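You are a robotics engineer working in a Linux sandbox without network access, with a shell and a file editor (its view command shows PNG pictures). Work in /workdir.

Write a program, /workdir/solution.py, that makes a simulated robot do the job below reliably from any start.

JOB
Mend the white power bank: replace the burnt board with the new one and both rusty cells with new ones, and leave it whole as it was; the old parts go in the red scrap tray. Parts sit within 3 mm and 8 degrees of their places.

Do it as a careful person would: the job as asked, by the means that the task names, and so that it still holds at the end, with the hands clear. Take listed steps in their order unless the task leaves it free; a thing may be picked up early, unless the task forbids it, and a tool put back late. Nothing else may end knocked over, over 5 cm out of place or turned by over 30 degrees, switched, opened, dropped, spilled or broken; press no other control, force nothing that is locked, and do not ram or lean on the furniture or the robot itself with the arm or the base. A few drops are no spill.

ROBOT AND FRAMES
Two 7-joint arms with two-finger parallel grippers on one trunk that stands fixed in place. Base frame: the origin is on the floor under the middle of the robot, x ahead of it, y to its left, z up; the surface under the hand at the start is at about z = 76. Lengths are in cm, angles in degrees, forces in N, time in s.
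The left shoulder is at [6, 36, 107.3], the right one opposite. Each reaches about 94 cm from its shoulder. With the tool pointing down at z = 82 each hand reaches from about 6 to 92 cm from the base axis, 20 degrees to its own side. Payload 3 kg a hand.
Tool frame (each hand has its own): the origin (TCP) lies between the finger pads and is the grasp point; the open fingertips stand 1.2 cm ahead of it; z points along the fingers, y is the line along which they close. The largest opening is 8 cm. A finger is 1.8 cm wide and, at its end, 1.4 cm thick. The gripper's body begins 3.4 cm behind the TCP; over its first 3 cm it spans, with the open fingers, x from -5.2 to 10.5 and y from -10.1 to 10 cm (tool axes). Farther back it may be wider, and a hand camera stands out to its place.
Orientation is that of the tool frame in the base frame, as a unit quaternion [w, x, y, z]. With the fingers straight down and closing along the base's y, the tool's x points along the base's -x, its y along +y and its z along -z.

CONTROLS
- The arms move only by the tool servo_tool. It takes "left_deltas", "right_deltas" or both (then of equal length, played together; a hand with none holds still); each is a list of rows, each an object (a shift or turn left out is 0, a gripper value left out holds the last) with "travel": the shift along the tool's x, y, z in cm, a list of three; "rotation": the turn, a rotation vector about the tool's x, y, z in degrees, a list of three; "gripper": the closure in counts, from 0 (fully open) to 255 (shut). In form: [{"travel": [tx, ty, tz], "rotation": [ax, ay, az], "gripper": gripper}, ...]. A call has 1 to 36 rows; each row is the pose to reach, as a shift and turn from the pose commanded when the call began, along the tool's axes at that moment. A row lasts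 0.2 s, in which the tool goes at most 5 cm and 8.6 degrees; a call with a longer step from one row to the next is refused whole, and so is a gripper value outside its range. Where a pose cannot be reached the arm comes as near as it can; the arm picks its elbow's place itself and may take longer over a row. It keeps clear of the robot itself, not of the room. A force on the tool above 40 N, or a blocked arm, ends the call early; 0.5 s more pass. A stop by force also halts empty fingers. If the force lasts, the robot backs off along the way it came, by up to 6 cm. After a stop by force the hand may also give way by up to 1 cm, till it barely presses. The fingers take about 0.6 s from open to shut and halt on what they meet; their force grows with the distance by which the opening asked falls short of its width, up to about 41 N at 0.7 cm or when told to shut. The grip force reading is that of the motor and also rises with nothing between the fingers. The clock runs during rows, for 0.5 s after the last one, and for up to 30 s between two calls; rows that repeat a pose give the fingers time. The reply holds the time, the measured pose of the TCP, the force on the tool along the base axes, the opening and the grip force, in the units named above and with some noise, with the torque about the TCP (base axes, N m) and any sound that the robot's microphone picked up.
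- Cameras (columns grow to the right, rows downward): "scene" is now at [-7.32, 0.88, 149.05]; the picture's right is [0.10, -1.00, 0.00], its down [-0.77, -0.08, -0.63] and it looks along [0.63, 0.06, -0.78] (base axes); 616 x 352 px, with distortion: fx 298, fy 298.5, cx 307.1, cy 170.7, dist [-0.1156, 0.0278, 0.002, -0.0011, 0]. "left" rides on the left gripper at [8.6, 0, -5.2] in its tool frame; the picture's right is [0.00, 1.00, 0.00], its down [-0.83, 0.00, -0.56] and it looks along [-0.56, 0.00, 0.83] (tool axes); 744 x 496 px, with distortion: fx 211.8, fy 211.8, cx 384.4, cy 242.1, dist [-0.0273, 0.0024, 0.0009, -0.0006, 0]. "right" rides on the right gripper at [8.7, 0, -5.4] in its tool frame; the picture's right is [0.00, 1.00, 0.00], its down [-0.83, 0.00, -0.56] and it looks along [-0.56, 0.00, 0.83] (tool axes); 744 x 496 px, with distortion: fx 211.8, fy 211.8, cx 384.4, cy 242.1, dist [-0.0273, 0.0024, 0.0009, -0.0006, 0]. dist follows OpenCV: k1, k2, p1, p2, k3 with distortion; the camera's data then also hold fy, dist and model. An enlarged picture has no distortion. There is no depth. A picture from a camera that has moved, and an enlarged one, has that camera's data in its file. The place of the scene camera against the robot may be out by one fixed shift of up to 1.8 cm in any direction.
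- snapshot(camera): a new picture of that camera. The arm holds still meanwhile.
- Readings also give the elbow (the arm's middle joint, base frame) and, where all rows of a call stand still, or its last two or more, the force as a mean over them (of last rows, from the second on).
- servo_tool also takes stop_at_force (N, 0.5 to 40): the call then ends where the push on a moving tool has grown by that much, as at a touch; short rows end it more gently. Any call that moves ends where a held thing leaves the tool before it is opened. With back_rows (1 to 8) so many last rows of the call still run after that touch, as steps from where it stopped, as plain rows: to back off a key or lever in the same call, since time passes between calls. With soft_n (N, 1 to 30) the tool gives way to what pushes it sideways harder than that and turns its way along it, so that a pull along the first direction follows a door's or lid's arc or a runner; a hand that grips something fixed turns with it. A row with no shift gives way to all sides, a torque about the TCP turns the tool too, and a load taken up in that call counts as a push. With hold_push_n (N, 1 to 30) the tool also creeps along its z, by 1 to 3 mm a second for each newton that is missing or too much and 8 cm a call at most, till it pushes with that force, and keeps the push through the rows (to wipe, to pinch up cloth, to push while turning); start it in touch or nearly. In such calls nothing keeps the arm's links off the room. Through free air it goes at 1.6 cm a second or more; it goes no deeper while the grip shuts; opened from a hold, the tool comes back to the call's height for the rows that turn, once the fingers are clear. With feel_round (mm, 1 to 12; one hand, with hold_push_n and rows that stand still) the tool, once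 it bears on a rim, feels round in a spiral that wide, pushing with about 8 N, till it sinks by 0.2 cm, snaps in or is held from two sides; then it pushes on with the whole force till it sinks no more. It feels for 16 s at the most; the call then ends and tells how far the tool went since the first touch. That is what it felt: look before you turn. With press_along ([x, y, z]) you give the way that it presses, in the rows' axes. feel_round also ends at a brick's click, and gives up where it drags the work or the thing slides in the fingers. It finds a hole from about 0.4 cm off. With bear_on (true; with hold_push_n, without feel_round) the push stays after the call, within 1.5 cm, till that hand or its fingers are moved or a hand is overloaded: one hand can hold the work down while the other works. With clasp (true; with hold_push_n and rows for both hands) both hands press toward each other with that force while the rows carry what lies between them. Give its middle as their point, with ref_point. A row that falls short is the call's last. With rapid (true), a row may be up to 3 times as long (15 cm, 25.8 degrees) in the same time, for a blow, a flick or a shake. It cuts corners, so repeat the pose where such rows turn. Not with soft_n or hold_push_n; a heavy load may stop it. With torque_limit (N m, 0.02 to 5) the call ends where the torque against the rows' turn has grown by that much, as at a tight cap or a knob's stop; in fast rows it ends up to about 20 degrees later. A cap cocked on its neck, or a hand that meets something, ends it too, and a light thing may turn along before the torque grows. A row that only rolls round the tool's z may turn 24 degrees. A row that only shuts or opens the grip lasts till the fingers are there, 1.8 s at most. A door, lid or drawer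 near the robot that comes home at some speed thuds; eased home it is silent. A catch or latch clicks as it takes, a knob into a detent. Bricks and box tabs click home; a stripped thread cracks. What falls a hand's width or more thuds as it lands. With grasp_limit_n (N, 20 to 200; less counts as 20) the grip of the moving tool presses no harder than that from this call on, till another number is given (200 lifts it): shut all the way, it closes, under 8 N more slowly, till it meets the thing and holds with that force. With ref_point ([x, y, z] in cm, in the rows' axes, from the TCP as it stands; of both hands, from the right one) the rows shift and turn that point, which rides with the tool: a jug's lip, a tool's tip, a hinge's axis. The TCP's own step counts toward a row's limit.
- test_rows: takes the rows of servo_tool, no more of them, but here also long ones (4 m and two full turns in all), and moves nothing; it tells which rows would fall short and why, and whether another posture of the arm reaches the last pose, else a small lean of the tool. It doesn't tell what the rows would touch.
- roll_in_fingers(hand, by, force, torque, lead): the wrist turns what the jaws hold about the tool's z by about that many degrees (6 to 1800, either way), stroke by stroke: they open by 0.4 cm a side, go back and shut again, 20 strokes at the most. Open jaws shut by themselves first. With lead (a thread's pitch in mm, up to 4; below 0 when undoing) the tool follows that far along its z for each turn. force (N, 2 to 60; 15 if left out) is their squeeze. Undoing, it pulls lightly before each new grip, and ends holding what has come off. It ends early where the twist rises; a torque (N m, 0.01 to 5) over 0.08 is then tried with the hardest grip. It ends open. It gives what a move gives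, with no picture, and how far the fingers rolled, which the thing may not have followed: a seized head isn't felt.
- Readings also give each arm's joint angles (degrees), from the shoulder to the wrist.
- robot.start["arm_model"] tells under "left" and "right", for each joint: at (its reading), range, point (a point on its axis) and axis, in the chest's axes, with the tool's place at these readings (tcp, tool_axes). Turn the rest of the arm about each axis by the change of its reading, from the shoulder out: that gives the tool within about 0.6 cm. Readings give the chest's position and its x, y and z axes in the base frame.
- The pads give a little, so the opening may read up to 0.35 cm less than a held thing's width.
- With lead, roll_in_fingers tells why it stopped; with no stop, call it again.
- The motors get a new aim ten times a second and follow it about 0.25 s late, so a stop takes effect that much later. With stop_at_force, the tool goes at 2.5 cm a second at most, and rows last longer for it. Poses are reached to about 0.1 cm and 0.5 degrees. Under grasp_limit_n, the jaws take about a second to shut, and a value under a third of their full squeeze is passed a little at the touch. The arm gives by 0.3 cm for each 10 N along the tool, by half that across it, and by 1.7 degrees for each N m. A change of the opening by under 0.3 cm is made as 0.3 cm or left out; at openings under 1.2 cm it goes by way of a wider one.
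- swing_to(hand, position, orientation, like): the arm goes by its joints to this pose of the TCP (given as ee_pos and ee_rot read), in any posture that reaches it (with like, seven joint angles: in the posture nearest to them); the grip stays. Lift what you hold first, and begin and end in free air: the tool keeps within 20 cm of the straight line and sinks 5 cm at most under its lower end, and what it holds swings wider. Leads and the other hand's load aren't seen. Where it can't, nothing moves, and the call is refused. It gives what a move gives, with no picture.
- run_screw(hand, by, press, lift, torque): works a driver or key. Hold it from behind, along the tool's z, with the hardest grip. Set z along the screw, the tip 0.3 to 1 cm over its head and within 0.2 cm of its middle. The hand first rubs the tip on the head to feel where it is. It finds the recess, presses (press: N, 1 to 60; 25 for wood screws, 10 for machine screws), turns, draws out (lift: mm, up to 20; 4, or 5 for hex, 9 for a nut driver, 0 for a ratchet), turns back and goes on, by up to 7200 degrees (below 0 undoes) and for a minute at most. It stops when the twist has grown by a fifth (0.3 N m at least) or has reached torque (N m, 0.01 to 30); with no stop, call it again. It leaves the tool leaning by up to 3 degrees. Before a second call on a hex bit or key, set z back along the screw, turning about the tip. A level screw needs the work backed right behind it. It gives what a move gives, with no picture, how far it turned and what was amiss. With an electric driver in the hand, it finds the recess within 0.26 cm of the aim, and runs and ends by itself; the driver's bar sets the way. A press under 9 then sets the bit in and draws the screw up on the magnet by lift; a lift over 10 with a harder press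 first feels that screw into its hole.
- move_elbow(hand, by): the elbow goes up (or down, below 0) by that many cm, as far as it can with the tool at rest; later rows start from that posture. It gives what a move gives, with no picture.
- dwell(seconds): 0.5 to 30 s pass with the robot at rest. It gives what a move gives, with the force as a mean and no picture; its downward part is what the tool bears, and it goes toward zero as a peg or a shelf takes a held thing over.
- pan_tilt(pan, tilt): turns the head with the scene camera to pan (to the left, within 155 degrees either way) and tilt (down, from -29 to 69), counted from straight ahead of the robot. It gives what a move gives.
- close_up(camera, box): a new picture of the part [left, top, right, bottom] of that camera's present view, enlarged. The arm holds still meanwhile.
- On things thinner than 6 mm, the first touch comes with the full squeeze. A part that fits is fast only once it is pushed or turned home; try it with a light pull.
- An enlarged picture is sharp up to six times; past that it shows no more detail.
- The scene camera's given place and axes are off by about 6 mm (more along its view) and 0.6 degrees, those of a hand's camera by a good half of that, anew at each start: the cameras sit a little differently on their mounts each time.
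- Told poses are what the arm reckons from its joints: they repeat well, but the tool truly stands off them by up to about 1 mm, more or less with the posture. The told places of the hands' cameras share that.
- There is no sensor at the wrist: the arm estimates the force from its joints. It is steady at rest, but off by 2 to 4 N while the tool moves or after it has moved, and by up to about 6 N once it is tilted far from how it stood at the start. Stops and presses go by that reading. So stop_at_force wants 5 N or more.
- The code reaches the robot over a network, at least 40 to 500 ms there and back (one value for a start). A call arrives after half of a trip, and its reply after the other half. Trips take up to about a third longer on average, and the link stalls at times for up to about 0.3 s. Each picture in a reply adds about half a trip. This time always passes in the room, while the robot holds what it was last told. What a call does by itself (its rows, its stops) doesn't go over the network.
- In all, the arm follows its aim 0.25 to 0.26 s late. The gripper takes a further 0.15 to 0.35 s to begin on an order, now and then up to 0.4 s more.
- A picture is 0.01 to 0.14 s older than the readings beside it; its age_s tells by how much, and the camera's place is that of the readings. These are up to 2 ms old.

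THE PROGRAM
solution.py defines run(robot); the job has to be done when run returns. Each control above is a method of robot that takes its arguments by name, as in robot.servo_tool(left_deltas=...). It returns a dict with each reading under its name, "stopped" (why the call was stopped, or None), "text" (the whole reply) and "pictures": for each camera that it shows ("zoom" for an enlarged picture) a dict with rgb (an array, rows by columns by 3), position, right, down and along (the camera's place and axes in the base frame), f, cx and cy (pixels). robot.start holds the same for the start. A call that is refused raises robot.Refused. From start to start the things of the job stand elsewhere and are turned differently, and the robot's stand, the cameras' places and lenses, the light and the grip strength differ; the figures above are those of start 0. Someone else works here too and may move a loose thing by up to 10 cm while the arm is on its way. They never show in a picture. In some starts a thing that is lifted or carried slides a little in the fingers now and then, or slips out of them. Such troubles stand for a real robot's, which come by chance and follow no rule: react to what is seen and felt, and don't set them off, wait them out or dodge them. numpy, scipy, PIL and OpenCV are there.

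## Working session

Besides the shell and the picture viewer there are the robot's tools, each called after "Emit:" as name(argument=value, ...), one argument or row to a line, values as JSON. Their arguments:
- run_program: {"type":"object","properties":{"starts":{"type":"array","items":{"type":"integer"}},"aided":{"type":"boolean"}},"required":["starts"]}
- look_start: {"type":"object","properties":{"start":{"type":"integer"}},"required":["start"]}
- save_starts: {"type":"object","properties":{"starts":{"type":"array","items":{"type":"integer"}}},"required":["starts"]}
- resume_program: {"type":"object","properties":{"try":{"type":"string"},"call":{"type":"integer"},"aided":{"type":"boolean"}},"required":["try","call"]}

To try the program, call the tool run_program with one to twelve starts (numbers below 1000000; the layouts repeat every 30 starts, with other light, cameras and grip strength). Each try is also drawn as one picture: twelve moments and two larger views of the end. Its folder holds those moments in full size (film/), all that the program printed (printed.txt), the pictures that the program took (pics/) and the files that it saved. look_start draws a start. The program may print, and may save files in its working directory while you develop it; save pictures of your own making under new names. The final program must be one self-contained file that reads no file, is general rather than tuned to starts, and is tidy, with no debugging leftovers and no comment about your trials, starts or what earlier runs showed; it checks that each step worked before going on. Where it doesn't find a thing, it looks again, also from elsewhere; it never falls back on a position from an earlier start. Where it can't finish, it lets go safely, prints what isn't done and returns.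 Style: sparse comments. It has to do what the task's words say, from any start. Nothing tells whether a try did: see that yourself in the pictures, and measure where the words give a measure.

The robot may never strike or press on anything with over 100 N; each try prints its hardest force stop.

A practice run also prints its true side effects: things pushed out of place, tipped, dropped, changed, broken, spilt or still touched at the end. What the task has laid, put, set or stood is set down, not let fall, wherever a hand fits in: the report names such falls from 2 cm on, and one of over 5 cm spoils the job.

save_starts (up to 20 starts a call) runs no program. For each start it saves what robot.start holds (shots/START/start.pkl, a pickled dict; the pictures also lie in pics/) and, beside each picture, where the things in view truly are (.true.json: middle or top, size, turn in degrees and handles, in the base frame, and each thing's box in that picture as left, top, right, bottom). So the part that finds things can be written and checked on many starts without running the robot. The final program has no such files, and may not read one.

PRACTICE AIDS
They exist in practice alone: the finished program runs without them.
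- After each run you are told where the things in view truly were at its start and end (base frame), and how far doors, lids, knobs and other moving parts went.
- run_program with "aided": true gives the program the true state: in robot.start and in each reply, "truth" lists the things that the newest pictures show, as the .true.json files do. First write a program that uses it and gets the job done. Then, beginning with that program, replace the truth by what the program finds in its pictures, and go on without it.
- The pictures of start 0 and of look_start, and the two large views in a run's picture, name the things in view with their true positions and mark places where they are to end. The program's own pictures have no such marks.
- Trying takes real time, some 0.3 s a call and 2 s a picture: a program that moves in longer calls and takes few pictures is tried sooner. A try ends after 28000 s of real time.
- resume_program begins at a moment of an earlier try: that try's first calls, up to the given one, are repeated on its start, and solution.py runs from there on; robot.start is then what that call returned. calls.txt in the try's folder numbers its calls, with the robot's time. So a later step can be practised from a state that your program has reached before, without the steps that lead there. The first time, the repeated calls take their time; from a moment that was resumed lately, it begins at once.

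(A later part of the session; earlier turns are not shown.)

View /workdir/pics/m.png

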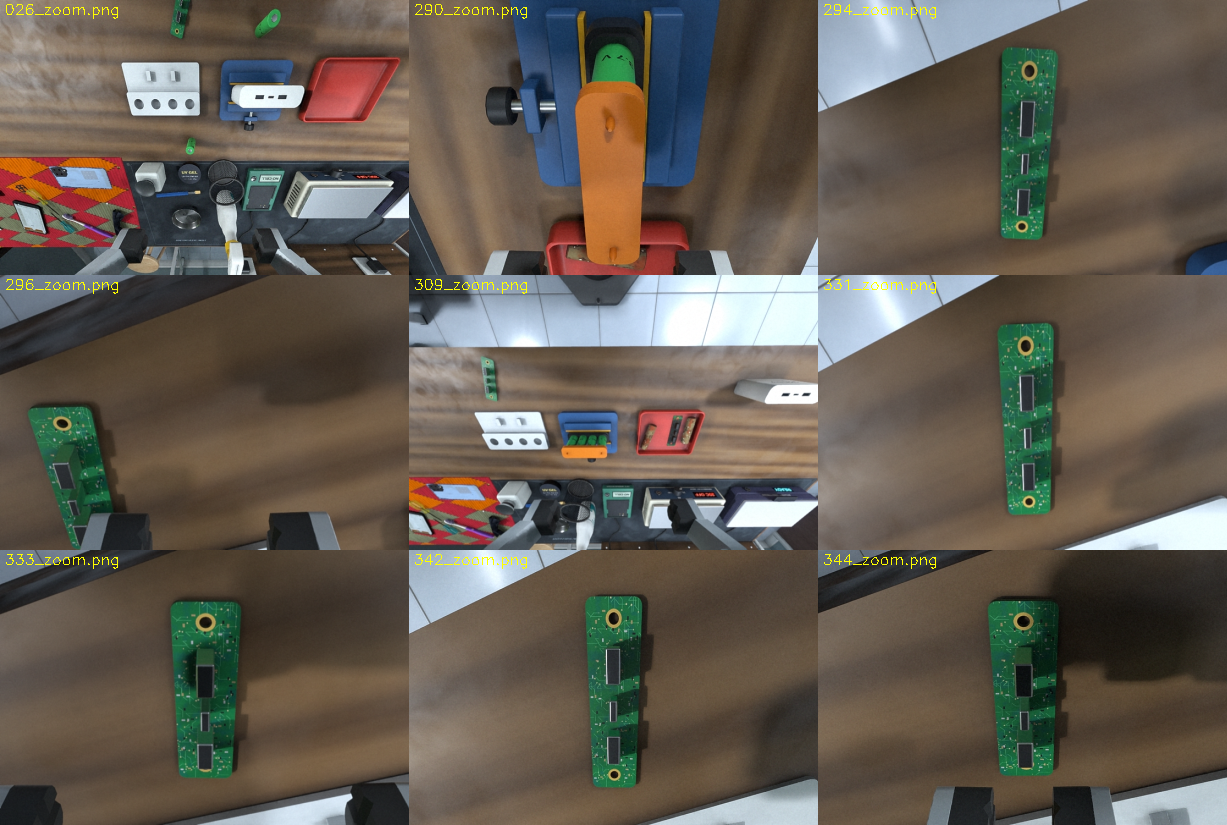

